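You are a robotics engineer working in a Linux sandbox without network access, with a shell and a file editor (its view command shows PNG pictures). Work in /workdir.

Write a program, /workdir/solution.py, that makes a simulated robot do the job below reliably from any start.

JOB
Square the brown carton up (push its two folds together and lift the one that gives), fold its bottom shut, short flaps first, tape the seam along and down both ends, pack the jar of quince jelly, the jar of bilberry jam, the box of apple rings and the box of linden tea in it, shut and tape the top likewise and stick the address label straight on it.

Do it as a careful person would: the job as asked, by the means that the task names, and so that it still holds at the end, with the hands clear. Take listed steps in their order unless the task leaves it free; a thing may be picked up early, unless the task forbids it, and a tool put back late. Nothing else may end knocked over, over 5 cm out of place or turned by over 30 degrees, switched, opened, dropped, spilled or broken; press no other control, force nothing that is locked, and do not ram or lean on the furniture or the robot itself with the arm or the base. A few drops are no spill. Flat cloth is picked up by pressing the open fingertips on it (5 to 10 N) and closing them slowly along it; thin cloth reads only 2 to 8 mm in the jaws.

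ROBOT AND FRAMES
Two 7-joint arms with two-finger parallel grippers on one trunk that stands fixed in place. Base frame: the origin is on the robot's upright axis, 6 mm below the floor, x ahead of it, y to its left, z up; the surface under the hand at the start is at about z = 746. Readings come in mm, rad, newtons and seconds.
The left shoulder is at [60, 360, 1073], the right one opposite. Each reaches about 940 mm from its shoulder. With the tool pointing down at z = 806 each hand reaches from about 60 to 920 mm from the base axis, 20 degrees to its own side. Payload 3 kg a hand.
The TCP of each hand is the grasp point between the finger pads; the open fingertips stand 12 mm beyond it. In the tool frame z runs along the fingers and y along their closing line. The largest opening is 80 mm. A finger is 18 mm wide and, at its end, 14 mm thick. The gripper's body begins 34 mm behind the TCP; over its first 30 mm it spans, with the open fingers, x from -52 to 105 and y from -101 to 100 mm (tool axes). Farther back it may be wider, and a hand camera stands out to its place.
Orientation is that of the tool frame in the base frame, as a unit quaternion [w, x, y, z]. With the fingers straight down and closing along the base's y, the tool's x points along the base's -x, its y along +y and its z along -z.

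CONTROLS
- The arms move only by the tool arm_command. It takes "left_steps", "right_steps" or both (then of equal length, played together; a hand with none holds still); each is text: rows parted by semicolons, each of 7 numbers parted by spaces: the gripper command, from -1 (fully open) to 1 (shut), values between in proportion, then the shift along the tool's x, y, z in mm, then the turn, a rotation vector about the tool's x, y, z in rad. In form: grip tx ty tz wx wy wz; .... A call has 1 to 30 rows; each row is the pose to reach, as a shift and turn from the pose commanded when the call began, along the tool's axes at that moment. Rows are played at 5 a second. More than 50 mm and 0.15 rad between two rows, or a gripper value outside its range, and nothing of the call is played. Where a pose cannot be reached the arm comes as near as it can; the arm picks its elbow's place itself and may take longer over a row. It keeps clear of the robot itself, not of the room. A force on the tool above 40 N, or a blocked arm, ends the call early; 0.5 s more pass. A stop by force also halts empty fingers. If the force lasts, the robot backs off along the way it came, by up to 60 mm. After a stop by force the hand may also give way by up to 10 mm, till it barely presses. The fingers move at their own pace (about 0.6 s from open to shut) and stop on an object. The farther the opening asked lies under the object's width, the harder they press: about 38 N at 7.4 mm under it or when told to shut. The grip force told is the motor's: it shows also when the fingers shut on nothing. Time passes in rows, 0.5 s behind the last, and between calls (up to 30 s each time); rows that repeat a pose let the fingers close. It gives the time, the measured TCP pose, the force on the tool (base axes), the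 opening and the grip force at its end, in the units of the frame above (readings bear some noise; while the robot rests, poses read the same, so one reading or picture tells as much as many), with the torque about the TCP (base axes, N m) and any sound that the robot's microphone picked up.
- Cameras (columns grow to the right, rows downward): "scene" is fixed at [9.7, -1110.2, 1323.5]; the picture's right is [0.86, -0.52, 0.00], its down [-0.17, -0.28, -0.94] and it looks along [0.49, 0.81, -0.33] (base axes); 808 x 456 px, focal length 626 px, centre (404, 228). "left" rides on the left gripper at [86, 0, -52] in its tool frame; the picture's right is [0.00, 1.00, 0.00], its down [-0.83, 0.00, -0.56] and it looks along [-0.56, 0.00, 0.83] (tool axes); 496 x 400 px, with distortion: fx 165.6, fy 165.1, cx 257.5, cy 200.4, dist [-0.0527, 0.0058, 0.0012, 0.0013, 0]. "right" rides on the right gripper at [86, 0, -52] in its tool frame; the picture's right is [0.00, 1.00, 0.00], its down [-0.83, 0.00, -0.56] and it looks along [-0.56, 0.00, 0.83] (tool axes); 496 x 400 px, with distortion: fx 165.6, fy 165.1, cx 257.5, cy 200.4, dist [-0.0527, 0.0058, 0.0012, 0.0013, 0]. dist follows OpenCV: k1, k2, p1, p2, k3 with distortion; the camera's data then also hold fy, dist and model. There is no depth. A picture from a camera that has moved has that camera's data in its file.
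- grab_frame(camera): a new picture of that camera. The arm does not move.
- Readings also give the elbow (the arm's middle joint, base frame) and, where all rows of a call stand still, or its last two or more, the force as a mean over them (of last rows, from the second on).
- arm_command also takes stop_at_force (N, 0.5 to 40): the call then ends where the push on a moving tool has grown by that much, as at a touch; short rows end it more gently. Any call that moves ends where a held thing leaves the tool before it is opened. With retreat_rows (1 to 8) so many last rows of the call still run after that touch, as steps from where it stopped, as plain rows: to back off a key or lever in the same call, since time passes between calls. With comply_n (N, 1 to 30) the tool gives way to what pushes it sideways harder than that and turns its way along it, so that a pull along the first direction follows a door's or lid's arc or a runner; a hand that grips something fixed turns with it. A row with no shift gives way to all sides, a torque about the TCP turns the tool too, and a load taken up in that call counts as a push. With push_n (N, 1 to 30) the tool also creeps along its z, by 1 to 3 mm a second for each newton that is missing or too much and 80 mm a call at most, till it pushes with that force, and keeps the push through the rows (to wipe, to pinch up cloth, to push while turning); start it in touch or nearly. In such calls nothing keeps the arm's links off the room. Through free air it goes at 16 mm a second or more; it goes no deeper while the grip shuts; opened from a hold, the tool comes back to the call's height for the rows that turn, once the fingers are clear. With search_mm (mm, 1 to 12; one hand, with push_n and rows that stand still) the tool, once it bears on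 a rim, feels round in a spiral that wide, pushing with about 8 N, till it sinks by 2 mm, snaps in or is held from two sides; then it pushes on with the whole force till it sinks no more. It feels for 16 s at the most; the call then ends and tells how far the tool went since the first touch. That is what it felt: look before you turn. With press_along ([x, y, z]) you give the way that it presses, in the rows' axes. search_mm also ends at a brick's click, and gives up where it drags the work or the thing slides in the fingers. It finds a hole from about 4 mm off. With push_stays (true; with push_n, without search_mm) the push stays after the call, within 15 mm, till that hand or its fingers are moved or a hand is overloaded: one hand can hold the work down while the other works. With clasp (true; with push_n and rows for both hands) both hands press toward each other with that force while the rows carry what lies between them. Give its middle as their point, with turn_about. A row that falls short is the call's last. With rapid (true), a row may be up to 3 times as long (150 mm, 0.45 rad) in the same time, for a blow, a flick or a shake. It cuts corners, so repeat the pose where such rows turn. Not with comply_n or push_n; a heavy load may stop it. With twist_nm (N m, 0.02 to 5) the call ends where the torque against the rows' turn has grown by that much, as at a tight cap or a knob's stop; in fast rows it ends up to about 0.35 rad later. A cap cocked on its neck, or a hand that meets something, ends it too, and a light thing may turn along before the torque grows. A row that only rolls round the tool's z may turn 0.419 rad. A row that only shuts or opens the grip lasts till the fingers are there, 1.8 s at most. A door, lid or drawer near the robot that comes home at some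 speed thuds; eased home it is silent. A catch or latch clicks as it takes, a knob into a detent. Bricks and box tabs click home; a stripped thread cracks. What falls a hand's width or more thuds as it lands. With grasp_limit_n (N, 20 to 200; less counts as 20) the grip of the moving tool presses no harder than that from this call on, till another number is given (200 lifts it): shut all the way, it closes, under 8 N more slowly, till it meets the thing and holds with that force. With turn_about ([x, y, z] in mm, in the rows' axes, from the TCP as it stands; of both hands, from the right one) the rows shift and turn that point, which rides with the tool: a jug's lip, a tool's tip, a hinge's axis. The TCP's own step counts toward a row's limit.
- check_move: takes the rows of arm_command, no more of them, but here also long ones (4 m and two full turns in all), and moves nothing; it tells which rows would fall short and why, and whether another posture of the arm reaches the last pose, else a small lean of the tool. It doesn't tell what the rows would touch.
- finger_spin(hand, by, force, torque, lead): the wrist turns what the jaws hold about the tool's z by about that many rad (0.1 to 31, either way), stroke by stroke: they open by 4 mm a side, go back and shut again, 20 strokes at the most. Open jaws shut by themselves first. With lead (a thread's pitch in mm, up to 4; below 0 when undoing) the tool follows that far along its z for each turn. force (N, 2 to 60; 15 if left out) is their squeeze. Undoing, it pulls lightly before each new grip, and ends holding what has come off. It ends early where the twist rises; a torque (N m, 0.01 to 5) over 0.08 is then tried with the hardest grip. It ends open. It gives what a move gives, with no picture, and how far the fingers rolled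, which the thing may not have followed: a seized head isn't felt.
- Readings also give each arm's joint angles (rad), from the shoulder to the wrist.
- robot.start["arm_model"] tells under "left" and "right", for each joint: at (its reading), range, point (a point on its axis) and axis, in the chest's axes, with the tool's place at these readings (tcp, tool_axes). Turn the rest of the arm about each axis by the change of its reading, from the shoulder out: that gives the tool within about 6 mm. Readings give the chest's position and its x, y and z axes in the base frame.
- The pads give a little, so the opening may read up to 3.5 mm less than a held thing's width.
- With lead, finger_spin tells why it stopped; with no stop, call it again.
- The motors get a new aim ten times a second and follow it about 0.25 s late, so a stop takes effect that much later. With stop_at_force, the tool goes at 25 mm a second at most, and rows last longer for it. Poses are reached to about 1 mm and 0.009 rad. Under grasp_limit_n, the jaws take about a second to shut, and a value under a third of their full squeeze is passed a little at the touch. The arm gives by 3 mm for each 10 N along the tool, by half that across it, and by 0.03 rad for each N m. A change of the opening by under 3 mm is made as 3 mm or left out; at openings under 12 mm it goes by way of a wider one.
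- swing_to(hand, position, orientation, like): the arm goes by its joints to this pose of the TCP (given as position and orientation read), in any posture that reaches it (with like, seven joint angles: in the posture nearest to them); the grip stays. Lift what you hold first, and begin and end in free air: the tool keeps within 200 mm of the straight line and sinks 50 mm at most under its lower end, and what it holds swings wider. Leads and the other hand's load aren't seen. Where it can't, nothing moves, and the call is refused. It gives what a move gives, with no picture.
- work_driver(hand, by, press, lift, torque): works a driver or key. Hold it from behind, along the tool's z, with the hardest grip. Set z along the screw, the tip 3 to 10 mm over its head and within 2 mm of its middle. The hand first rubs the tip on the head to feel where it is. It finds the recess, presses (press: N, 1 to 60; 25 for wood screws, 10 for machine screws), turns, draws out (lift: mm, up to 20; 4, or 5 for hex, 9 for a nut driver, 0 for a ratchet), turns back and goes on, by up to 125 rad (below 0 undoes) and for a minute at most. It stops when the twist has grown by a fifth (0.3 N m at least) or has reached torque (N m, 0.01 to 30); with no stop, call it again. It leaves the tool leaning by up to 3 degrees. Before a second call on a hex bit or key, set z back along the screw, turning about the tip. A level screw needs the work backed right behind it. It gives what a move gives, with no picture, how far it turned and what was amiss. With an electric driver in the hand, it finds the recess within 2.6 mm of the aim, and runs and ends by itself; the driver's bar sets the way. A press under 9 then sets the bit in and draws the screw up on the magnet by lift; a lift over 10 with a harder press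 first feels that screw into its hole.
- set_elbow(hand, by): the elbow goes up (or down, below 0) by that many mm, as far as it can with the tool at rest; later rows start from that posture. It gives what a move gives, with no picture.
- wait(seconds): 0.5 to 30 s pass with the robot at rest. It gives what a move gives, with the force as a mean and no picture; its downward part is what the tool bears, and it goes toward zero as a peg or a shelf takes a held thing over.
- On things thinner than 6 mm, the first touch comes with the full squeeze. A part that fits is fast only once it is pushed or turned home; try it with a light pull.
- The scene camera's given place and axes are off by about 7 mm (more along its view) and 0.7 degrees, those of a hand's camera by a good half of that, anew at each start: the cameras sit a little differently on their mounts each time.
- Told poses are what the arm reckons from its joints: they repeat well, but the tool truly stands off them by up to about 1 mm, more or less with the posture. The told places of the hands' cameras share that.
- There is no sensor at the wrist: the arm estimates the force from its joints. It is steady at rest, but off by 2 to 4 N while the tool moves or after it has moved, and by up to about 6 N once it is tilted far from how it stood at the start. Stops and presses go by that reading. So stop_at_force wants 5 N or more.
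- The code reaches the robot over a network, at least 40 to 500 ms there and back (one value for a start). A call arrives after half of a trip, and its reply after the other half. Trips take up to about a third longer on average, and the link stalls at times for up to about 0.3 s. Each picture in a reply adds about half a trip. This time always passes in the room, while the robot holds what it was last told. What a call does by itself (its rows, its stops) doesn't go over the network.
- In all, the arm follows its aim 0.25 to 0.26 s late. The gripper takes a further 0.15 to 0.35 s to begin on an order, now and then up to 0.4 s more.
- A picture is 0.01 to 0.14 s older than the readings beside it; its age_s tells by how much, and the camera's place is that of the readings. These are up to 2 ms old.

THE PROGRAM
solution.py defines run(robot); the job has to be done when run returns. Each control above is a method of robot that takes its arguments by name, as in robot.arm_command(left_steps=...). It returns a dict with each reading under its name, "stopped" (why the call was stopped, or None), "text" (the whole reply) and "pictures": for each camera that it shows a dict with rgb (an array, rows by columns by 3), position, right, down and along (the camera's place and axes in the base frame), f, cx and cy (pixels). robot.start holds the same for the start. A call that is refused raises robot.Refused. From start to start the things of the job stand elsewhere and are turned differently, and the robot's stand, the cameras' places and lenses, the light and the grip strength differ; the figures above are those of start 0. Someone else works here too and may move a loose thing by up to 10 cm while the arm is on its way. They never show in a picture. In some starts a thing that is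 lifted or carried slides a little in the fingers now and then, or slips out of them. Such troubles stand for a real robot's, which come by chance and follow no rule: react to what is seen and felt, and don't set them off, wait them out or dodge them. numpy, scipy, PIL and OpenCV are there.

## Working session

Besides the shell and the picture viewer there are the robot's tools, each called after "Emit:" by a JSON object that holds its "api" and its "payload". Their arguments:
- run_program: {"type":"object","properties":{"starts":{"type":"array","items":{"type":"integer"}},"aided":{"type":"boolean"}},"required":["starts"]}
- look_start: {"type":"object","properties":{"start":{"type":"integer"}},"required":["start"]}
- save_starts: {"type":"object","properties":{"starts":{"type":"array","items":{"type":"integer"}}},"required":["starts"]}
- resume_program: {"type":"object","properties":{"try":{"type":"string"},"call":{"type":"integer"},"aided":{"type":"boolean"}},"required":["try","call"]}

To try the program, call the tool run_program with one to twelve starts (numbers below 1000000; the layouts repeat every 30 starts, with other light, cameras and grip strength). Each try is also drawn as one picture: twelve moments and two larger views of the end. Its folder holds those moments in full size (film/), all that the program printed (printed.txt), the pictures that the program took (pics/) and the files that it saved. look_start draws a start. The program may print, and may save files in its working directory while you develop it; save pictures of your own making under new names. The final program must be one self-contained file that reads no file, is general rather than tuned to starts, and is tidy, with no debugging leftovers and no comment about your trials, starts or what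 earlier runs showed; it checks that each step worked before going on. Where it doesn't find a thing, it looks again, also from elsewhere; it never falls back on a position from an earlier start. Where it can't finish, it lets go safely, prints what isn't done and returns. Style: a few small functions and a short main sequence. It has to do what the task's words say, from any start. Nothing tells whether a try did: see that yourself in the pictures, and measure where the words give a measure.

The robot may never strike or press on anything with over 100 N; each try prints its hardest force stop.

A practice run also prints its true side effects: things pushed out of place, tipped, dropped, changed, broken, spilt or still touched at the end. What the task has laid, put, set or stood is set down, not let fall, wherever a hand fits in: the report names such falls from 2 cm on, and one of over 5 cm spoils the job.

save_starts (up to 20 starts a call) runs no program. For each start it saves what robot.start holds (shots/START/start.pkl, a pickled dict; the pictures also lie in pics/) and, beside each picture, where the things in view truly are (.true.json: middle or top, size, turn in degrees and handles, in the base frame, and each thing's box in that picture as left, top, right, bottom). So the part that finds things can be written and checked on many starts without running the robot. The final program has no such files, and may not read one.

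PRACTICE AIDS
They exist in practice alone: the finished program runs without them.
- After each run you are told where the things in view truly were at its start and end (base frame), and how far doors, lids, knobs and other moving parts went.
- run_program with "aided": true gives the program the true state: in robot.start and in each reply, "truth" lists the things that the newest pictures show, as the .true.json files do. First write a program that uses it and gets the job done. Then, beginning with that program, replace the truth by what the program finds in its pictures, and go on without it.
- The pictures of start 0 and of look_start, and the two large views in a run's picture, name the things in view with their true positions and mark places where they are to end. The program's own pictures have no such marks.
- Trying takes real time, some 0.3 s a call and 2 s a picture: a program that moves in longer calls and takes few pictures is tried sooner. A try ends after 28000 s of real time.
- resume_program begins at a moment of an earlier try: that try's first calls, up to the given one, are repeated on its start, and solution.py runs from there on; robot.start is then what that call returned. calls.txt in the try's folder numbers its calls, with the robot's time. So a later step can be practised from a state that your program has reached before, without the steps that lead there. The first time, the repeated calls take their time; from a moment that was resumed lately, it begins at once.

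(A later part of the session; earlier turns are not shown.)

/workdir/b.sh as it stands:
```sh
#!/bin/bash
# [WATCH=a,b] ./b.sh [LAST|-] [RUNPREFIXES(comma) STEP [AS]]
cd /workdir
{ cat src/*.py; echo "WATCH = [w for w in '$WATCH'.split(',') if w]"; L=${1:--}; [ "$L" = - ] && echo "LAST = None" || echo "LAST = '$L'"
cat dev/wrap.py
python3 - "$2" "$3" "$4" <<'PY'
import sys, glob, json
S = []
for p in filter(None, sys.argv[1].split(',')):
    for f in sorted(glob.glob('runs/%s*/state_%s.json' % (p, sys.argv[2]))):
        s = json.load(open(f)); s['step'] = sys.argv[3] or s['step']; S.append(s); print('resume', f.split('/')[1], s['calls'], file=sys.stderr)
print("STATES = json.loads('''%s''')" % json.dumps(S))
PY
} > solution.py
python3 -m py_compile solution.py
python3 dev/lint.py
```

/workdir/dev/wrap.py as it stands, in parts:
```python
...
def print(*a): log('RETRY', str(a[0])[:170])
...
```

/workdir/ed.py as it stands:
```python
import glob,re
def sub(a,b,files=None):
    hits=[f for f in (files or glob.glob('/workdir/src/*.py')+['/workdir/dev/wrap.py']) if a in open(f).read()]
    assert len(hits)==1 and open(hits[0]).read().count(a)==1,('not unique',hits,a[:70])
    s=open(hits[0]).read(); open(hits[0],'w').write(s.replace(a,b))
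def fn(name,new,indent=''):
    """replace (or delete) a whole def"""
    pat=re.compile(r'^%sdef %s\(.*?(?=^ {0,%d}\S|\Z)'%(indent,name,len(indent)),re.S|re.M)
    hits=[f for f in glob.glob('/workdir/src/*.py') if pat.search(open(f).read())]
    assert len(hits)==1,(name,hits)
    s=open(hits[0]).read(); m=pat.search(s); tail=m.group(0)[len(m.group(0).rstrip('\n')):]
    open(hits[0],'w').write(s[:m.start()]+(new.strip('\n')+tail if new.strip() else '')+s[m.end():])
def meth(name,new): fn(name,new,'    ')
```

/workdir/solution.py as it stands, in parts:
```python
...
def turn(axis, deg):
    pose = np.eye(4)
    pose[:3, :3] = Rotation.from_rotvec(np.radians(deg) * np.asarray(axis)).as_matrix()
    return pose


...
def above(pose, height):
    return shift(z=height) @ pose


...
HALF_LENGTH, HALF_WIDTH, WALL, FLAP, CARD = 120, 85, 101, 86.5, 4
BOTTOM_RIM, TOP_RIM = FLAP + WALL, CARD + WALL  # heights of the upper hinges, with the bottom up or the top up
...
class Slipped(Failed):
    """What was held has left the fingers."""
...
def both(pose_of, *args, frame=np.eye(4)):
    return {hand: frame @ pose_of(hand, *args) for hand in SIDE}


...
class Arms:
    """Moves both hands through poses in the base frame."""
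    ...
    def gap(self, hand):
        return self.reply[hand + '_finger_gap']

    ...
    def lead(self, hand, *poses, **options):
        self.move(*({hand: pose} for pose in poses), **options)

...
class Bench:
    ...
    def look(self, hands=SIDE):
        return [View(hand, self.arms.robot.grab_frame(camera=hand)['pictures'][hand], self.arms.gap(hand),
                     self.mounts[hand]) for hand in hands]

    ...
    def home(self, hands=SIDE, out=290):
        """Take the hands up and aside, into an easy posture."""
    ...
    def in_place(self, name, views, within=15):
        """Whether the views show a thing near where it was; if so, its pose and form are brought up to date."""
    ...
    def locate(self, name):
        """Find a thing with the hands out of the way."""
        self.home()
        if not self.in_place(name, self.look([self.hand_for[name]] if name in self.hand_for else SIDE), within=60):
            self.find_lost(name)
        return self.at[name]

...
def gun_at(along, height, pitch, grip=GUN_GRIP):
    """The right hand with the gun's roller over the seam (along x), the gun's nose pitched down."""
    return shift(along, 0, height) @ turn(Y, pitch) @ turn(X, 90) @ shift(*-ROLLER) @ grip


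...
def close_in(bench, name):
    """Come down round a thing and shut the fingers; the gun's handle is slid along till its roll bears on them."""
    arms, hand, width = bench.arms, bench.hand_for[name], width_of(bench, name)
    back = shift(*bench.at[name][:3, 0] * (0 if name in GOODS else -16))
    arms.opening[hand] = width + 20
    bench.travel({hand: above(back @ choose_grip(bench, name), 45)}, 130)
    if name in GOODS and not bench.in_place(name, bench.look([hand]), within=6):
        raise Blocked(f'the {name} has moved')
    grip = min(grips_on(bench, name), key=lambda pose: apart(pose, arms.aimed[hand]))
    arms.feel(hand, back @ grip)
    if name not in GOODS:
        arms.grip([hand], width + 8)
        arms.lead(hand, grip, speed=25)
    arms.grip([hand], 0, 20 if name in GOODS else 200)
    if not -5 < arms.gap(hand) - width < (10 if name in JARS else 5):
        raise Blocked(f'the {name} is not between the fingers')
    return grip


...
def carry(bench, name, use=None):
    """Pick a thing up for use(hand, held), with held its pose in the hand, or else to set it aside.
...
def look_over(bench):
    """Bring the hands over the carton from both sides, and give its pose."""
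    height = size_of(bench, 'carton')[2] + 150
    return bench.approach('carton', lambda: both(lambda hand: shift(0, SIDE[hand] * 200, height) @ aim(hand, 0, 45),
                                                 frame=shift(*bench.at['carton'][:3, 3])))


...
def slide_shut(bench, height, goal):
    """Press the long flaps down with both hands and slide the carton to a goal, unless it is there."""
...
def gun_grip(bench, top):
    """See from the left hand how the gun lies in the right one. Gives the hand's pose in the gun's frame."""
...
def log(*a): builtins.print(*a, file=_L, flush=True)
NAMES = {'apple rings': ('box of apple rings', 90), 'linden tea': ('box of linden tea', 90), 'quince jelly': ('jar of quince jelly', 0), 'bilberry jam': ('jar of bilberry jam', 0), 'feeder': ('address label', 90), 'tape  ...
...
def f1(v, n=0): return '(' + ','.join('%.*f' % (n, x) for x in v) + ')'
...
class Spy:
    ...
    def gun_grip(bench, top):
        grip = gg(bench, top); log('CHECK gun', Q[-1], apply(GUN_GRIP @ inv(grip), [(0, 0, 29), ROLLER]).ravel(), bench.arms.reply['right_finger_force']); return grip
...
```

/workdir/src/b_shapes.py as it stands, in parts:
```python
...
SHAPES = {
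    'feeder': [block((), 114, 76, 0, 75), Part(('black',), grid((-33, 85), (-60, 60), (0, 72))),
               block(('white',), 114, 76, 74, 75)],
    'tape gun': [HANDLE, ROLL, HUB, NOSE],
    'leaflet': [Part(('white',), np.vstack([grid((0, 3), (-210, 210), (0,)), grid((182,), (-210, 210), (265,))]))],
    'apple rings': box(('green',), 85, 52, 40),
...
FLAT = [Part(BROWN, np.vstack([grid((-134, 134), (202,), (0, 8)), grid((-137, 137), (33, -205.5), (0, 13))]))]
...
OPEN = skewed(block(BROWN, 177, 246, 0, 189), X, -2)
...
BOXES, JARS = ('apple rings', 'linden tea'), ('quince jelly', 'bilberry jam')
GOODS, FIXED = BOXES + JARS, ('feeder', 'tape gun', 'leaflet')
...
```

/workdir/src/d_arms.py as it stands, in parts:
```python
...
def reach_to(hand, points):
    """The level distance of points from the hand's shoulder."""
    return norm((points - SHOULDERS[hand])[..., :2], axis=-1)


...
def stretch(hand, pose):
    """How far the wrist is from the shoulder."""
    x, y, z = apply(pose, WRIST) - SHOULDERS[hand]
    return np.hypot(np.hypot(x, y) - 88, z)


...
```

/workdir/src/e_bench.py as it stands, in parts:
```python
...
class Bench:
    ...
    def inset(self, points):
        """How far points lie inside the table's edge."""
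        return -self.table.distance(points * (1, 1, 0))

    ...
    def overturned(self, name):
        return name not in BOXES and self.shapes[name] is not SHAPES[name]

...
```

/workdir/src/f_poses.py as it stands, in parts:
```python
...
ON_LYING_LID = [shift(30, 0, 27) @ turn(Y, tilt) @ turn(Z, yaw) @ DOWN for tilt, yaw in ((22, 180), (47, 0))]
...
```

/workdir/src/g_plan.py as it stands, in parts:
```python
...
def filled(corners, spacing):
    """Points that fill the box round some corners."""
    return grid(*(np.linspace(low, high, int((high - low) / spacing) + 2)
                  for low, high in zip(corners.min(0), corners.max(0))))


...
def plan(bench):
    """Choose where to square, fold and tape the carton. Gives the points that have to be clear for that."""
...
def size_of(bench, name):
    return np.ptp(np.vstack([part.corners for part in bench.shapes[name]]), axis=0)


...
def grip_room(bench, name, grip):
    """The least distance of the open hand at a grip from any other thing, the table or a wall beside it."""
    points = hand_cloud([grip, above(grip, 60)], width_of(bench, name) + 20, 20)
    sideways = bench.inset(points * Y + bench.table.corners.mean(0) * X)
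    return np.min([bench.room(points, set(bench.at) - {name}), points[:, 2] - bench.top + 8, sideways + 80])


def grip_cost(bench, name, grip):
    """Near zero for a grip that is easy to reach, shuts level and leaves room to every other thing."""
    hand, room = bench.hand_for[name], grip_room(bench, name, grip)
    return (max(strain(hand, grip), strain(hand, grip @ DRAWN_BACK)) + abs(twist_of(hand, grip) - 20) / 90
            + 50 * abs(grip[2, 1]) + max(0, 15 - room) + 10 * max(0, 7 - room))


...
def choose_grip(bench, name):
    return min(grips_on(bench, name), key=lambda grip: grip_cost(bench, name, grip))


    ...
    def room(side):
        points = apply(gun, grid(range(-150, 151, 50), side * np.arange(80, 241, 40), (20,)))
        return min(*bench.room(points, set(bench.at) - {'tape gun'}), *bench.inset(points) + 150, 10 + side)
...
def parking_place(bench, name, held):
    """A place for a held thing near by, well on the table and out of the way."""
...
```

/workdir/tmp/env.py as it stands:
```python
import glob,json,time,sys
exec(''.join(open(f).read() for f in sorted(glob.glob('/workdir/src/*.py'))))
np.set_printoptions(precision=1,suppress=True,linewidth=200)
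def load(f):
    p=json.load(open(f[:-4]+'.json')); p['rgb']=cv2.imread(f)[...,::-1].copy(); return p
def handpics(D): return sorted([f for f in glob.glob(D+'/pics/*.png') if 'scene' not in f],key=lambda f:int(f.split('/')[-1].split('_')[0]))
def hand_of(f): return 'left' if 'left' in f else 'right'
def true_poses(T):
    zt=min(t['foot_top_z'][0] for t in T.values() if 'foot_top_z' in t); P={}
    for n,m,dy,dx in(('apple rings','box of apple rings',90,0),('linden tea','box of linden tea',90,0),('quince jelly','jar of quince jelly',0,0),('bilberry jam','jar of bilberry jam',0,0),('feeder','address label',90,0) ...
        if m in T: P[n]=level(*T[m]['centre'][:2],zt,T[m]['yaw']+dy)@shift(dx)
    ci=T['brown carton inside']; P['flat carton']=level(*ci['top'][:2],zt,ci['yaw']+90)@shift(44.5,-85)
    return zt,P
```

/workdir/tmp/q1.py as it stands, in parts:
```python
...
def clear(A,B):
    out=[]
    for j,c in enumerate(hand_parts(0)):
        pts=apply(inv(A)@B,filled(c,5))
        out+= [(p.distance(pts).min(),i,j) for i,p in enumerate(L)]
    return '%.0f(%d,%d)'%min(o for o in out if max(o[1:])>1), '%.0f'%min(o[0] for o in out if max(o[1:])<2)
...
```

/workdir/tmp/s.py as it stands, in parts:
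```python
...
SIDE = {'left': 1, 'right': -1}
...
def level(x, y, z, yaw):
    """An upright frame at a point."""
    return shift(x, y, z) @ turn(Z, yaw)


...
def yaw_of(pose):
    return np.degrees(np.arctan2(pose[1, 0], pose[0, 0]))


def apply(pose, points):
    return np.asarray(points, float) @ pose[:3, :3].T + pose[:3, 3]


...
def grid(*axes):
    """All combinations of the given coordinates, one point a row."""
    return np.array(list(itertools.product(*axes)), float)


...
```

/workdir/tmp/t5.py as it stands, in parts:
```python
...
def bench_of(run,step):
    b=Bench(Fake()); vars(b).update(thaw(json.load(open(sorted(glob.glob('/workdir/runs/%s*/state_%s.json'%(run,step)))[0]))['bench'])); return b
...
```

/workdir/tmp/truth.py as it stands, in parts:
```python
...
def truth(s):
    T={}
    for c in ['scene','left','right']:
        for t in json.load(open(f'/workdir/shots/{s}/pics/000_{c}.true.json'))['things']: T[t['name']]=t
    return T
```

View /workdir/runs/100_start105/film.png

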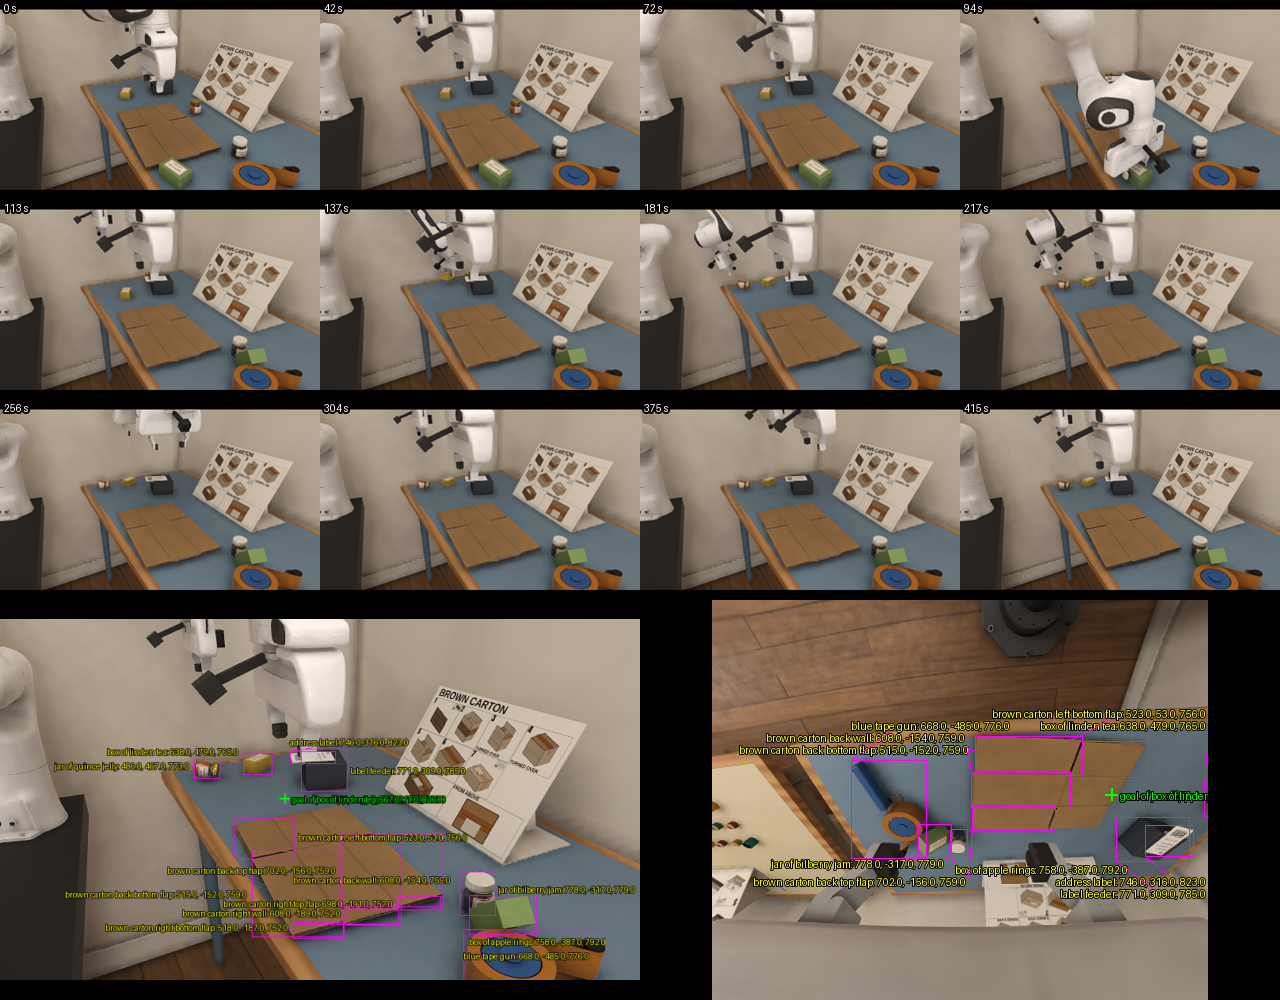

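```bash
cd /workdir/tmp; cat > t75.py <<'E'
from t5 import *
from multiprocessing import Pool
R={}
for f in sorted(glob.glob('/workdir/runs/0[789]*/state_make_room.json')+glob.glob('/workdir/runs/1*/state_make_room.json')):
    r=f.split('/')[-2]; R[int(r.split('start')[1])%30]=r
def test(k):
    b=bench_of(R[k],'make_room'); b.shapes={**SHAPES,'carton':FLAT}; b.busy=plan(b); out='%2d'%k
    for name in sorted(GOODS, key=lambda name: -size_of(b, name)[2]):
        if b.room(b.busy, [name]).min() < 18 or stretch(b.hand_for[name], choose_grip(b, name)) > 680:
            held=inv(choose_grip(b,name))@b.at[name]
            b.at[name]=p=parking_place(b,name,held)
            body=b.room(apply(p,filled(b.shapes[name][0].corners,10) if name in BOXES else b.shapes[name][0].corners),set(b.at)-{name}).min()
            v=(body,b.room(b.busy,[name]).min(),b.inset(p[:3,3]),stretch(b.hand_for[name],p@inv(held)))
            if v[0]<30 or v[1]<18 or v[2]<60 or v[3]>680: out+=' %s(%.0f,%.0f) body%.0f busy%.0f in%.0f st%.0f|'%(name[:3],*p[:2,3],*v)
    b.at['carton']=b.spots['folding']; b.shapes['carton']=OPEN
    for name in (*BOXES[::-1], *JARS):
        r=grip_room(b,name,choose_grip(b,name))
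        if r<12: out+=' PACK %s %.0f'%(name[:3],r)
        del b.at[name]
    return out
print(*[o for o in Pool(8).map(test,sorted(R)) if len(o)>2],sep='\n')
b=bench_of(R[15],'make_room'); print(b.table.corners[::2,:2])
E
time python3 t75.py
```

```text
 0 app(460,-620) body22 busy27 in40 st402|
 1 app(600,-420) body25 busy30 in283 st480|
 3 app(760,-460) body28 busy111 in139 st626|
 5 PACK lin -10
 6 app(400,-380) body87 busy47 in56 st269|
 7 app(380,-460) body53 busy24 in57 st263|
15 app(760,-380) body-8 busy48 in270 st618| PACK app 10
16 bil(600,-660) body97 busy41 in27 st534| app(580,-440) body33 busy16 in31 st448|
19 app(640,-300) body29 busy8 in302 st504| PACK lin 3
20 app(760,-500) body61 busy88 in58 st634|
23 PACK lin -0
25 app(760,-440) body26 busy86 in207 st623|
29 app(740,-260) body25 busy20 in282 st607|
[[ 406.8  541.9]
 [ 515.6 -672.3]
 [1143.9 -616.1]
 [1035.2  598.2]]
real	1m55.707s
user	3m47.083s
sys	0m0.157s
```

```bash
cd /workdir; python3 - <<'E'
from ed import *
fn('parking_place','''
def parking_place(bench, name, held):
    """A place for a held thing near by, well on the table and out of the way."""
    start, hand, others = bench.at[name], bench.hand_for[name], set(bench.at) - {name}
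    spots = grid(range(280, 960, 20), SIDE[hand] * np.arange(0, 700, 20), (bench.top,))
    inset, work = bench.inset(spots), KDTree(bench.busy).query(spots + Z * 45)[0]
    rough = (4 * np.maximum(0, 75 - work) + 2 * np.maximum(0, 85 - bench.room(spots + Z * 10, others))
             + 4 * np.maximum(0, 40 - inset) + np.maximum(0, 150 - inset) / 4
             + np.maximum(0, reach_to(hand, spots) - 720) + norm(spots - start[:3, 3], axis=1) / 30)
    grips = [inv(held), ON_LYING_LID[0]] if bench.overturned(name) else [inv(held)]
    body = filled(bench.shapes[name][0].corners, 25)

    def cost(index, place):
        tight = max(0, 15 - bench.room(apply(place, body), others).min())
        return (rough[index] + 20 * tight + abs(yaw_of(inv(start) @ place)) / 40
                + 2 * sum(grip_cost(bench, name, place @ grip) for grip in grips))
    options = [(index, level(*spots[index], yaw_of(start) + spin))
               for index in np.argsort(rough)[:80:2] for spin in range(-180, 180, 30)]
    return min(options, key=lambda option: cost(*option))[1]
''')
E
cd tmp; time python3 t75.py
```

```text
 0 app(460,-640) body32 busy41 in36 st413|
 1 app(600,-420) body25 busy30 in283 st480|
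 5 PACK lin -10
 6 app(400,-380) body87 busy47 in56 st269|
 7 app(380,-460) body53 busy24 in57 st263|
15 app(560,-640) body46 busy32 in28 st492|
16 bil(600,-660) body97 busy41 in27 st534| app(600,-440) body33 busy20 in50 st467| lin(700,480) body47 busy52 in44 st571|
19 PACK lin 3
23 PACK lin -0
25 app(640,-600) body46 busy55 in42 st547|
29 app(440,-460) body38 busy36 in57 st319|
[[ 406.8  541.9]
 [ 515.6 -672.3]
 [1143.9 -616.1]
 [1035.2  598.2]]
real	1m58.134s
user	3m52.407s
sys	0m0.165s
```

```bash
cd /workdir; python3 - <<'E'
from ed import *
sub("    if name in GOODS and not bench.in_place(name, bench.look([hand]), within=6):","    if name in GOODS and not (bench.in_place(name, bench.look([hand]), within=6) or bench.overturned(name)):")
E
cat > dev/x30.py <<'E'
DROP = {}
_call0 = Arms.call
def _dropping(self, control, **a):
    if DROP and control == 'arm_command':
        hand = DROP['hand']; key = hand + '_steps'
        if key in a and self.opening[hand] == 0 and self.gap(hand) > 15 and self.reply[hand + '_finger_force'] > 8:
            k, n = DROP['n'], len(a[key].split('; '))
            if n > k:
                for s in [s for s in a if s.endswith('_steps')]:
                    rows = a[s].split('; '); rows = (rows + rows[-1:] * 3)[:k + 3]
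                    a[s] = '; '.join(rows[:k] + ['-1 ' + r.split(' ', 1)[1] if s == key else r for r in rows[k:]])
                DROP.clear(); _call0(self, control, **a); self.aimed = both(self.pose)
                log('CHECK drop at', f1(self.reply[hand + '_position'])); raise Slipped('test')
            DROP['n'] -= n
    _call0(self, control, **a)
Arms.call = _dropping
def attempt(bench, act): act(bench); return True
def ended(bench, name):
    bench.locate(name); log('CHECK end', name, [f1([*t['centre'], t['tilt']]) for t in [bench.arms.robot.truth[NAMES[name][0]]]])
def drop_goods(bench):
    rng = np.random.default_rng(int(bench.top * 1000))
    bench.busy = plan(bench)
    for name in sorted(GOODS, key=lambda name: -size_of(bench, name)[2]):
        bench.home()
        DROP.update(hand=bench.hand_for[name], n=int(rng.integers(5, 16)))
        carry(bench, name); DROP.clear()
        ended(bench, name)
def drop_gun(bench):
    rng = np.random.default_rng(int(bench.top * 1000))
    slide_shut(bench, BOTTOM_RIM, bench.spots['taping'])
    top = above(look_over(bench), BOTTOM_RIM + CARD) @ turn(Z, -90)
    def use(*_):
        if DROP:
            grip = gun_grip(bench, top); bench.arms.lead('right', top @ gun_at(50, 80, 65, grip))
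    for i in range(5):
        bench.home()
        DROP.update(hand='right', n=int(rng.choice([*range(6, 22), *range(42, 55)])))
        carry(bench, 'tape gun', use); DROP.clear()
        ended(bench, 'tape gun')
E
./b.sh; cat dev/x30.py >> solution.py; echo "STEPS = [survey, make_room, square_up, stand_up, fold_bottom, drop_gun]" >> solution.py; python3 -m py_compile solution.py
grep -h "left the tool" runs/0[789]*/log.txt | sed -E 's/^\[[0-9]+\] [0-9]+s //; s/ e\(.*//; s/:[0-9]+//' | grep -v "^tape.*>carry \|carry L\|carry R" | tr '\n' ';' | cut -c1-2500
```

```text
set_down>travel R(560,-384,1071);set_down>travel L(430,252,1028);set_down>travel R(530,-490,808);gun_grip>travel L(471,211,1086);gun_grip>travel L(470,290,1062);set_down>travel R(645,-392,1041);gun_grip>travel L(471,285,1071);deliver>travel R(761,-151,1063);deliver>travel L(542,91,1070);deliver>travel L(760,220,1048);lay_tape>gun_grip R(557,-330,1098);turn_gun_over>travel L(470,252,1081);set_down>travel R(657,-415,982);RETRY tape_top: stopped in row 10 (right hand): the held thing left the tool; the commanded pose is now the measured one;attempt>trial R(744,117,1059);set_down>travel R(481,-512,846);set_down>travel R(479,-510,862);
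```

Emit:
{"api": "run_program", "payload": {"starts": [114,105,3,16,26,2], "aided": true}}

```text
start 114: the program ran to its end; ended at 278 s after 139 calls; force stops 1, the hardest at 48 N; side effects: none; picture: runs/101_start114/film.png
truly, at the start (base frame, mm): jar of quince jelly middle [380.0, 400.0, 765.0], turned 142.0 degrees; brown carton inside top [373.0, 6.0, 823.0], turned -3.0 degrees; jar of bilberry jam middle [527.0, -188.0, 765.0], turned 90.0 degrees; box of apple rings middle [317.0, -299.0, 754.0], turned -73.0 degrees; box of linden tea middle [306.0, 293.0, 752.0], turned -6.0 degrees; address label middle [499.0, 383.0, 809.0], turned -119.0 degrees; brown carton back bottom flap middle [540.0, -52.0, 746.0], turned to 0.0 degrees (shut 90.0, open 0.0); brown carton right bottom flap middle [575.0, -50.0, 739.0], turned to -0.0 degrees (shut 90.0, open 0.0); label feeder middle [521.0, 370.0, 772.0], turned -119.0 degrees; brown carton back wall middle [545.0, 41.0, 746.0], turned to 178.0 degrees (shut 90.0, open 0.0); brown carton front bottom flap middle [370.0, -43.0, 736.0], turned to 0.0 degrees (shut 90.0, open 0.0); leaflet middle [814.0, -107.0, 867.0], turned -94.0 degrees; brown carton left bottom flap middle [336.0, -38.0, 743.0], turned to 0.0 degrees (shut 90.0, open 0.0); blue tape gun middle [476.0, -439.0, 763.0], turned -8.0 degrees; brown carton left wall middle [340.0, 52.0, 743.0], turned to 2.0 degrees (shut 90.0, open 0.0); brown carton back top flap middle [550.0, 135.0, 746.0], turned to 0.0 degrees (shut 90.0, open 0.0)
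truly, at the end (base frame, mm): jar of quince jelly middle [380.0, 400.0, 765.0], turned 142.0 degrees; jar of bilberry jam middle [660.0, -399.0, 765.0], turned 90.0 degrees; box of apple rings middle [740.0, -480.0, 754.0], turned -80.0 degrees; box of linden tea middle [306.0, 293.0, 752.0], turned -6.0 degrees; address label middle [499.0, 383.0, 809.0], turned -119.0 degrees; brown carton right wall middle [508.0, -119.0, 823.0], turned to 85.0 degrees (shut 90.0, open 0.0); brown carton left wall middle [582.0, 114.0, 824.0], turned to 85.0 degrees (shut 90.0, open 0.0); brown carton right bottom flap middle [422.0, -92.0, 824.0], turned to -0.1 degrees (shut 90.0, open 0.0); brown carton right top flap middle [594.0, -146.0, 822.0], turned to -0.0 degrees (shut 90.0, open 0.0); brown carton left top flap middle [667.0, 86.0, 823.0], turned to 0.3 degrees (shut 90.0, open 0.0); brown carton left bottom flap middle [498.0, 110.0, 822.0], turned to 42.6 degrees (shut 90.0, open 0.0); brown carton back wall middle [544.0, -10.0, 910.0], turned to 95.0 degrees (shut 90.0, open 0.0); brown carton back bottom flap middle [454.0, 19.0, 911.0], turned to 0.5 degrees (shut 90.0, open 0.0); brown carton back top flap middle [633.0, -38.0, 909.0], turned to 0.0 degrees (shut 90.0, open 0.0); brown carton front bottom flap middle [457.0, 33.0, 737.0], turned to -1.6 degrees (shut 90.0, open 0.0); brown carton front top flap middle [636.0, -24.0, 736.0], turned to 0.4 degrees (shut 90.0, open 0.0)
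truly, parts that move: brown carton back bottom flap turns from 90 (shut) to 0 (open) degrees: 0 at the start, 0 to 0.5 on the way, 0.5 at the end; brown carton right bottom flap turns from 90 (shut) to 0 (open) degrees: -0 at the start, -0.1 to -0 on the way, -0.1 at the end; brown carton back wall turns from 90 (shut) to 0 (open) degrees: 178 at the start, 85.2 to 178 on the way, 95 at the end; brown carton front bottom flap turns from 90 (shut) to 0 (open) degrees: 0 at the start, -1.6 to 0 on the way, -1.6 at the end; brown carton left bottom flap turns from 90 (shut) to 0 (open) degrees: 0 at the start, 0 to 85 on the way, 42.6 at the end; brown carton left wall turns from 90 (shut) to 0 (open) degrees: 2 at the start, 2 to 94.8 on the way, 85 at the end; brown carton back top flap turns from 90 (shut) to 0 (open) degrees: 0 at the start, 0 to 0 on the way, 0 at the end; brown carton front top flap turns from 90 (shut) to 0 (open) degrees: 0 at the start, 0 to 0.4 on the way, 0.4 at the end
FAILED stand_up

start 105: the program ran to its end; ended at 1055 s after 568 calls; force stops 0; side effects: none; picture: runs/101_start105/film.png
truly, at the start (base frame, mm): brown carton middle [612.0, 16.0, 749.0], turned -91.0 degrees; jar of quince jelly middle [807.0, 4.0, 778.0], turned 26.0 degrees; brown carton inside top [567.0, 17.0, 836.0], turned -91.0 degrees; jar of bilberry jam middle [778.0, -318.0, 778.0], turned 4.0 degrees; box of apple rings middle [537.0, -330.0, 767.0], turned 19.0 degrees; box of linden tea middle [574.0, 313.0, 765.0], turned 155.0 degrees; address label middle [746.0, 316.0, 823.0], turned -105.0 degrees; brown carton right bottom flap middle [518.0, -187.0, 752.0], turned to -0.0 degrees (shut 90.0, open 0.0); brown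 carton back bottom flap middle [515.0, -152.0, 759.0], turned to 0.0 degrees (shut 90.0, open 0.0); brown carton right wall middle [608.0, -189.0, 752.0], turned to 2.0 degrees (shut 90.0, open 0.0); brown carton back wall middle [608.0, -154.0, 759.0], turned to 178.0 degrees (shut 90.0, open 0.0); brown carton right top flap middle [698.0, -191.0, 752.0], turned to -0.0 degrees (shut 90.0, open 0.0); brown carton back top flap middle [702.0, -156.0, 759.0], turned to 0.0 degrees (shut 90.0, open 0.0); label feeder middle [771.0, 309.0, 785.0], turned -105.0 degrees; brown carton front bottom flap middle [518.0, 18.0, 749.0], turned to 0.0 degrees (shut 90.0, open 0.0); blue tape gun middle [673.0, -475.0, 776.0], turned 16.0 degrees
truly, at the end (base frame, mm): brown carton middle [606.0, 31.0, 884.0], turned 21.0 degrees; jar of quince jelly middle [759.0, 481.0, 779.0], turned 26.0 degrees; brown carton inside top [574.0, 112.0, 929.0], turned 21.0 degrees; jar of bilberry jam middle [778.0, -318.0, 778.0], turned 4.0 degrees; box of apple rings middle [559.0, -638.0, 767.0], turned 22.0 degrees; box of linden tea middle [639.0, 479.0, 765.0], turned 125.0 degrees; address label middle [746.0, 316.0, 823.0], turned -105.0 degrees; brown carton back bottom flap middle [561.0, 164.0, 962.0], turned to 51.5 degrees (shut 90.0, open 0.0); brown carton back wall middle [549.0, 196.0, 884.0], turned to 92.3 degrees (shut 90.0, open 0.0); brown carton left bottom flap middle [505.0, 84.0, 932.0], turned to 88.9 degrees (shut 90.0, open 0.0); brown carton right bottom flap middle [650.0, 143.0, 932.0], turned to 88.9 degrees (shut 90.0, open 0.0); brown carton front bottom flap middle [593.0, 63.0, 961.0], turned to 51.7 degrees (shut 90.0, open 0.0); brown carton left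 wall middle [464.0, 70.0, 884.0], turned to 87.7 degrees (shut 90.0, open 0.0); brown carton back top flap middle [550.0, 194.0, 790.0], turned to 1.7 degrees (shut 90.0, open 0.0); brown carton left top flap middle [464.0, 70.0, 794.0], turned to 0.0 degrees (shut 90.0, open 0.0); brown carton front top flap middle [606.0, 31.0, 790.0], turned to -0.9 degrees (shut 90.0, open 0.0)
truly, parts that move: brown carton right bottom flap turns from 90 (shut) to 0 (open) degrees: -0 at the start, -0 to 90.6 on the way, 88.9 at the end; brown carton back bottom flap turns from 90 (shut) to 0 (open) degrees: 0 at the start, -1.5 to 90.1 on the way, 51.5 at the end; brown carton right wall turns from 90 (shut) to 0 (open) degrees: 2 at the start, 2 to 94.7 on the way, 87.7 at the end; brown carton back wall turns from 90 (shut) to 0 (open) degrees: 178 at the start, 85.3 to 178 on the way, 92.3 at the end; brown carton right top flap turns from 90 (shut) to 0 (open) degrees: -0 at the start, -0 to -0 on the way, -0 at the end; brown carton back top flap turns from 90 (shut) to 0 (open) degrees: 0 at the start, 0 to 1.7 on the way, 1.7 at the end; brown carton front bottom flap turns from 90 (shut) to 0 (open) degrees: 0 at the start, -2 to 90.1 on the way, 51.7 at the end; brown carton left wall turns from 90 (shut) to 0 (open) degrees: 2 at the start, 2 to 94.7 on the way, 87.7 at the end

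start 3: the program ran to its end; ended at 432 s after 231 calls; force stops 1, the hardest at 64 N; side effects: none; picture: runs/101_start3/film.png
truly, at the start (base frame, mm): brown carton middle [459.0, 113.0, 750.0], turned -50.0 degrees; jar of quince jelly middle [467.0, 343.0, 779.0], turned -24.0 degrees; brown carton inside top [424.0, 85.0, 836.0], turned -50.0 degrees; jar of bilberry jam middle [405.0, -140.0, 779.0], turned 23.0 degrees; box of apple rings middle [357.0, -263.0, 768.0], turned -89.0 degrees; box of linden tea middle [497.0, 453.0, 766.0], turned 68.0 degrees; address label middle [650.0, 348.0, 823.0], turned -81.0 degrees; brown carton back wall middle [568.0, -17.0, 759.0], turned to 178.0 degrees (shut 90.0, open 0.0); brown carton right bottom flap middle [521.0, -102.0, 753.0], turned to -0.0 degrees (shut 90.0, open 0.0); leaflet middle [838.0, -143.0, 880.0], turned -97.0 degrees; brown carton back bottom flap middle [496.0, -77.0, 759.0], turned to 0.0 degrees (shut 90.0, open 0.0); brown carton back top flap middle [640.0, 43.0, 759.0], turned to 0.0 degrees (shut 90.0, open 0.0); brown carton left top flap middle [505.0, 198.0, 756.0], turned to 0.0 degrees (shut 90.0, open 0.0); brown carton left wall middle [436.0, 140.0, 756.0], turned to 2.0 degrees (shut 90.0, open 0.0); brown carton front top flap middle [531.0, 174.0, 750.0], turned to 0.0 degrees (shut 90.0, open 0.0); label feeder middle [675.0, 352.0, 785.0], turned -81.0 degrees
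truly, at the end (base frame, mm): brown carton middle [375.0, 336.0, 884.0], turned -5.0 degrees; jar of quince jelly middle [660.0, 500.0, 779.0], turned -24.0 degrees; brown carton inside top [383.0, 423.0, 929.0], turned -5.0 degrees; jar of bilberry jam middle [681.0, -439.0, 779.0], turned 23.0 degrees; box of apple rings middle [339.0, -160.0, 768.0], turned -89.0 degrees; address label middle [650.0, 348.0, 823.0], turned -81.0 degrees; brown carton front bottom flap middle [379.0, 370.0, 962.0], turned to 52.0 degrees (shut 90.0, open 0.0); brown carton right bottom flap middle [465.0, 417.0, 932.0], turned to 88.8 degrees (shut 90.0, open 0.0); brown carton back bottom flap middle [394.0, 475.0, 962.0], turned to 51.4 degrees (shut 90.0, open 0.0); brown carton right wall middle [507.0, 411.0, 884.0], turned to 88.0 degrees (shut 90.0, open 0.0); brown carton left bottom flap middle [308.0, 428.0, 932.0], turned to 88.8 degrees (shut 90.0, open 0.0); brown carton back wall middle [397.0, 509.0, 884.0], turned to 92.0 degrees (shut 90.0, open 0.0); brown carton front top flap middle [375.0, 335.0, 790.0], turned to -1.1 degrees (shut 90.0, open 0.0); brown carton left wall middle [265.0, 434.0, 884.0], turned to 88.0 degrees (shut 90.0, open 0.0); brown carton right top flap middle [507.0, 411.0, 794.0], turned to 0.5 degrees (shut 90.0, open 0.0); label feeder middle [675.0, 352.0, 785.0], turned -81.0 degrees
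truly, parts that move: brown carton back wall turns from 90 (shut) to 0 (open) degrees: 178 at the start, 88 to 178 on the way, 92 at the end; brown carton right bottom flap turns from 90 (shut) to 0 (open) degrees: -0 at the start, -0.1 to 93.6 on the way, 88.8 at the end; brown carton back bottom flap turns from 90 (shut) to 0 (open) degrees: 0 at the start, -1.5 to 90.3 on the way, 51.4 at the end; brown carton back top flap turns from 90 (shut) to 0 (open) degrees: 0 at the start, 0 to 1.9 on the way, 1.9 at the end; brown carton left top flap turns from 90 (shut) to 0 (open) degrees: 0 at the start, 0 to 0.1 on the way, 0.1 at the end; brown carton left wall turns from 90 (shut) to 0 (open) degrees: 2 at the start, 2 to 92 on the way, 88 at the end; brown carton front top flap turns from 90 (shut) to 0 (open) degrees: 0 at the start, -1.3 to 1.2 on the way, -1.1 at the end; brown carton right wall turns from 90 (shut) to 0 (open) degrees: 2 at the start, 2 to 92 on the way, 88 at the end
FAILED drop_gun

start 16: the program ran to its end; ended at 633 s after 340 calls; force stops 0; side effects: parcel gun on the floor; picture: runs/101_start16/film.png
truly, at the start (base frame, mm): jar of quince jelly middle [649.0, 253.0, 772.0], turned 54.0 degrees; brown carton inside top [568.0, 1.0, 829.0], turned -69.0 degrees; jar of bilberry jam middle [835.0, -336.0, 772.0], turned -18.0 degrees; box of apple rings middle [695.0, -337.0, 761.0], turned -63.0 degrees; box of linden tea middle [543.0, 240.0, 759.0], turned 170.0 degrees; address label middle [785.0, 201.0, 816.0], turned -107.0 degrees; brown carton back bottom flap middle [582.0, -175.0, 752.0], turned to 0.0 degrees (shut 90.0, open 0.0); brown carton right bottom flap middle [598.0, -207.0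, 745.0], turned to -0.0 degrees (shut 90.0, open 0.0); brown carton right wall middle [682.0, -175.0, 745.0], turned to 2.0 degrees (shut 90.0, open 0.0); brown carton back wall middle [670.0, -142.0, 752.0], turned to 178.0 degrees (shut 90.0, open 0.0); brown carton right top flap middle [766.0, -143.0, 745.0], turned to -0.0 degrees (shut 90.0, open 0.0); brown carton back top flap middle [758.0, -109.0, 752.0], turned to 0.0 degrees (shut 90.0, open 0.0); brown carton left wall middle [597.0, 50.0, 749.0], turned to 2.0 degrees (shut 90.0, open 0.0); brown carton left bottom flap middle [513.0, 18.0, 749.0], turned to 0.0 degrees (shut 90.0, open 0.0); brown carton front bottom flap middle [522.0, -16.0, 742.0], turned to 0.0 degrees (shut 90.0, open 0.0); brown carton left top flap middle [681.0, 81.0, 749.0], turned to 0.0 degrees (shut 90.0, open 0.0)
truly, at the end (base frame, mm): brown carton middle [609.0, -71.0, 877.0], turned -1.0 degrees; jar of quince jelly middle [759.0, 359.0, 772.0], turned 54.0 degrees; jar of bilberry jam middle [600.0, -661.0, 772.0], turned -107.0 degrees; box of apple rings middle [599.0, -441.0, 761.0], turned -45.0 degrees; box of linden tea middle [720.0, 460.0, 759.0], turned 170.0 degrees; address label middle [785.0, 201.0, 816.0], turned -107.0 degrees; brown carton back bottom flap middle [618.0, 69.0, 954.0], turned to 52.0 degrees (shut 90.0, open 0.0); brown carton front bottom flap middle [609.0, -37.0, 954.0], turned to 52.1 degrees (shut 90.0, open 0.0); brown carton back wall middle [619.0, 103.0, 877.0], turned to 92.3 degrees (shut 90.0, open 0.0); brown carton left bottom flap middle [535.0, 16.0, 925.0], turned to 88.9 degrees (shut 90.0, open 0.0); brown carton left wall middle [492.0, 19.0, 877.0], turned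 to 87.7 degrees (shut 90.0, open 0.0); brown carton right bottom flap middle [692.0, 16.0, 925.0], turned to 88.9 degrees (shut 90.0, open 0.0); brown carton back top flap middle [619.0, 102.0, 783.0], turned to 0.9 degrees (shut 90.0, open 0.0); brown carton front top flap middle [609.0, -70.0, 783.0], turned to 0.7 degrees (shut 90.0, open 0.0); brown carton left top flap middle [493.0, 19.0, 787.0], turned to 0.9 degrees (shut 90.0, open 0.0); brown carton right wall middle [735.0, 14.0, 877.0], turned to 87.7 degrees (shut 90.0, open 0.0)
truly, parts that move: brown carton back bottom flap turns from 90 (shut) to 0 (open) degrees: 0 at the start, -1.5 to 90.3 on the way, 52 at the end; brown carton right bottom flap turns from 90 (shut) to 0 (open) degrees: -0 at the start, -0 to 93.7 on the way, 88.9 at the end; brown carton right wall turns from 90 (shut) to 0 (open) degrees: 2 at the start, 2 to 95 on the way, 87.7 at the end; brown carton back wall turns from 90 (shut) to 0 (open) degrees: 178 at the start, 85 to 178 on the way, 92.3 at the end; brown carton right top flap turns from 90 (shut) to 0 (open) degrees: -0 at the start, -0 to -0 on the way, -0 at the end; brown carton back top flap turns from 90 (shut) to 0 (open) degrees: 0 at the start, 0 to 0.9 on the way, 0.9 at the end; brown carton left wall turns from 90 (shut) to 0 (open) degrees: 2 at the start, 2 to 95 on the way, 87.7 at the end; brown carton left bottom flap turns from 90 (shut) to 0 (open) degrees: 0 at the start, 0 to 90 on the way, 88.9 at the end
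FAILED drop_gun

start 26: the program ran to its end; ended at 949 s after 446 calls; force stops 0; side effects: none; picture: runs/101_start26/film.png
truly, at the start (base frame, mm): brown carton middle [434.0, 13.0, 745.0], turned -88.0 degrees; jar of quince jelly middle [273.0, 203.0, 775.0], turned -103.0 degrees; brown carton inside top [390.0, 11.0, 832.0], turned -88.0 degrees; jar of bilberry jam middle [502.0, -353.0, 775.0], turned -4.0 degrees; box of apple rings middle [337.0, -351.0, 764.0], turned -92.0 degrees; box of linden tea middle [331.0, 304.0, 762.0], turned 148.0 degrees; address label middle [561.0, 247.0, 819.0], turned -88.0 degrees; brown carton back top flap middle [534.0, -154.0, 755.0], turned to 0.0 degrees (shut 90.0, open 0.0); brown carton right top flap middle [531.0, -189.0, 748.0], turned to -0.0 degrees (shut 90.0, open 0.0); label feeder middle [587.0, 248.0, 781.0], turned -88.0 degrees; brown carton back wall middle [440.0, -157.0, 755.0], turned to 178.0 degrees (shut 90.0, open 0.0); brown carton right wall middle [441.0, -192.0, 748.0], turned to 2.0 degrees (shut 90.0, open 0.0); leaflet middle [828.0, -109.0, 876.0], turned -88.0 degrees; brown carton back bottom flap middle [346.0, -160.0, 755.0], turned to 0.0 degrees (shut 90.0, open 0.0); blue tape gun middle [485.0, -484.0, 773.0], turned 7.0 degrees; brown carton front top flap middle [528.0, 16.0, 745.0], turned to 0.0 degrees (shut 90.0, open 0.0)
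truly, at the end (base frame, mm): brown carton middle [484.0, 19.0, 880.0], turned -10.0 degrees; jar of quince jelly middle [273.0, 203.0, 775.0], turned -103.0 degrees; brown carton inside top [499.0, 105.0, 925.0], turned -10.0 degrees; jar of bilberry jam middle [640.0, -360.0, 775.0], turned -4.0 degrees; box of apple rings middle [717.0, -440.0, 764.0], turned -92.0 degrees; box of linden tea middle [331.0, 304.0, 762.0], turned 148.0 degrees; address label middle [561.0, 248.0, 819.0], turned -89.0 degrees; brown carton back bottom flap middle [515.0, 156.0, 958.0], turned to 51.3 degrees (shut 90.0, open 0.0); brown carton back wall middle [520.0, 189.0, 880.0], turned to 92.2 degrees (shut 90.0, open 0.0); brown carton left bottom flap middle [424.0, 117.0, 928.0], turned to 88.9 degrees (shut 90.0, open 0.0); brown carton front bottom flap middle [490.0, 53.0, 957.0], turned to 52.3 degrees (shut 90.0, open 0.0); brown carton right bottom flap middle [580.0, 92.0, 928.0], turned to 88.9 degrees (shut 90.0, open 0.0); brown carton left wall middle [382.0, 126.0, 880.0], turned to 87.8 degrees (shut 90.0, open 0.0); brown carton back top flap middle [520.0, 188.0, 786.0], turned to 1.4 degrees (shut 90.0, open 0.0); brown carton right wall middle [622.0, 83.0, 880.0], turned to 87.8 degrees (shut 90.0, open 0.0); label feeder middle [587.0, 249.0, 781.0], turned -89.0 degrees
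truly, parts that move: brown carton back top flap turns from 90 (shut) to 0 (open) degrees: 0 at the start, 0 to 1.5 on the way, 1.4 at the end; brown carton right top flap turns from 90 (shut) to 0 (open) degrees: -0 at the start, -0 to -0 on the way, 0 at the end; brown carton back wall turns from 90 (shut) to 0 (open) degrees: 178 at the start, 85 to 178 on the way, 92.2 at the end; brown carton right wall turns from 90 (shut) to 0 (open) degrees: 2 at the start, 2 to 95 on the way, 87.8 at the end; brown carton back bottom flap turns from 90 (shut) to 0 (open) degrees: 0 at the start, -1.5 to 90.3 on the way, 51.3 at the end; brown carton front top flap turns from 90 (shut) to 0 (open) degrees: 0 at the start, -0.5 to 1.8 on the way, -0.1 at the end; brown carton left top flap turns from 90 (shut) to 0 (open) degrees: 0 at the start, 0 to 0 on the way, -0 at the end; brown carton left wall turns from 90 (shut) to 0 (open) degrees: 2 at the start, 2 to 95 on the way, 87.8 at the end
FAILED drop_gun

start 2: the program ran to its end; ended at 1138 s after 574 calls; force stops 0; side effects: none; picture: runs/101_start2/film.png
truly, at the start (base frame, mm): brown carton middle [469.0, -71.0, 752.0], turned 2.0 degrees; jar of quince jelly middle [386.0, 203.0, 781.0], turned -160.0 degrees; brown carton inside top [470.0, -115.0, 838.0], turned 2.0 degrees; jar of bilberry jam middle [660.0, -278.0, 781.0], turned -91.0 degrees; box of apple rings middle [373.0, -291.0, 770.0], turned -16.0 degrees; box of linden tea middle [572.0, 311.0, 768.0], turned -48.0 degrees; address label middle [675.0, 151.0, 825.0], turned -67.0 degrees; label feeder middle [698.0, 161.0, 787.0], turned -67.0 degrees; brown carton front bottom flap middle [472.0, -165.0, 752.0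], turned to 0.0 degrees (shut 90.0, open 0.0); brown carton left bottom flap middle [437.0, -162.0, 758.0], turned to 0.0 degrees (shut 90.0, open 0.0); brown carton back bottom flap middle [642.0, -159.0, 761.0], turned to 0.0 degrees (shut 90.0, open 0.0); brown carton back top flap middle [636.0, 28.0, 761.0], turned to 0.0 degrees (shut 90.0, open 0.0); brown carton left wall middle [434.0, -72.0, 758.0], turned to 2.0 degrees (shut 90.0, open 0.0); brown carton right bottom flap middle [677.0, -154.0, 755.0], turned to -0.0 degrees (shut 90.0, open 0.0); brown carton back wall middle [639.0, -65.0, 761.0], turned to 178.0 degrees (shut 90.0, open 0.0); brown carton front top flap middle [466.0, 23.0, 752.0], turned to 0.0 degrees (shut 90.0, open 0.0)
truly, at the end (base frame, mm): brown carton middle [557.0, -80.0, 886.0], turned -5.0 degrees; jar of quince jelly middle [681.0, 379.0, 781.0], turned -160.0 degrees; brown carton inside top [564.0, 6.0, 931.0], turned -5.0 degrees; jar of bilberry jam middle [686.0, -377.0, 781.0], turned -75.0 degrees; box of apple rings middle [783.0, -414.0, 770.0], turned -80.0 degrees; box of linden tea middle [572.0, 311.0, 768.0], turned -48.0 degrees; address label middle [675.0, 151.0, 825.0], turned -67.0 degrees; brown carton back bottom flap middle [573.0, 59.0, 964.0], turned to 51.6 degrees (shut 90.0, open 0.0); brown carton front bottom flap middle [560.0, -46.0, 964.0], turned to 52.0 degrees (shut 90.0, open 0.0); brown carton back wall middle [576.0, 93.0, 886.0], turned to 91.7 degrees (shut 90.0, open 0.0); brown carton left bottom flap middle [488.0, 12.0, 934.0], turned to 88.6 degrees (shut 90.0, open 0.0); brown carton left wall middle [445.0, 17.0, 886.0], turned to 88.3 degrees (shut 90.0, open 0.0);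 brown carton right bottom flap middle [645.0, 1.0, 934.0], turned to 88.6 degrees (shut 90.0, open 0.0); brown carton back top flap middle [576.0, 91.0, 792.0], turned to 1.9 degrees (shut 90.0, open 0.0); brown carton front top flap middle [557.0, -80.0, 792.0], turned to -0.1 degrees (shut 90.0, open 0.0); label feeder middle [698.0, 161.0, 787.0], turned -67.0 degrees
truly, parts that move: brown carton front bottom flap turns from 90 (shut) to 0 (open) degrees: 0 at the start, -2.3 to 90.3 on the way, 52 at the end; brown carton left bottom flap turns from 90 (shut) to 0 (open) degrees: 0 at the start, 0 to 90 on the way, 88.6 at the end; brown carton back bottom flap turns from 90 (shut) to 0 (open) degrees: 0 at the start, -1.5 to 90.3 on the way, 51.6 at the end; brown carton back top flap turns from 90 (shut) to 0 (open) degrees: 0 at the start, 0 to 1.9 on the way, 1.9 at the end; brown carton left wall turns from 90 (shut) to 0 (open) degrees: 2 at the start, 2 to 94.5 on the way, 88.3 at the end; brown carton right bottom flap turns from 90 (shut) to 0 (open) degrees: -0 at the start, -0.1 to 91.6 on the way, 88.6 at the end; brown carton back wall turns from 90 (shut) to 0 (open) degrees: 178 at the start, 85.5 to 178 on the way, 91.7 at the end; brown carton front top flap turns from 90 (shut) to 0 (open) degrees: 0 at the start, -0.8 to 1.3 on the way, -0.1 at the end
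```

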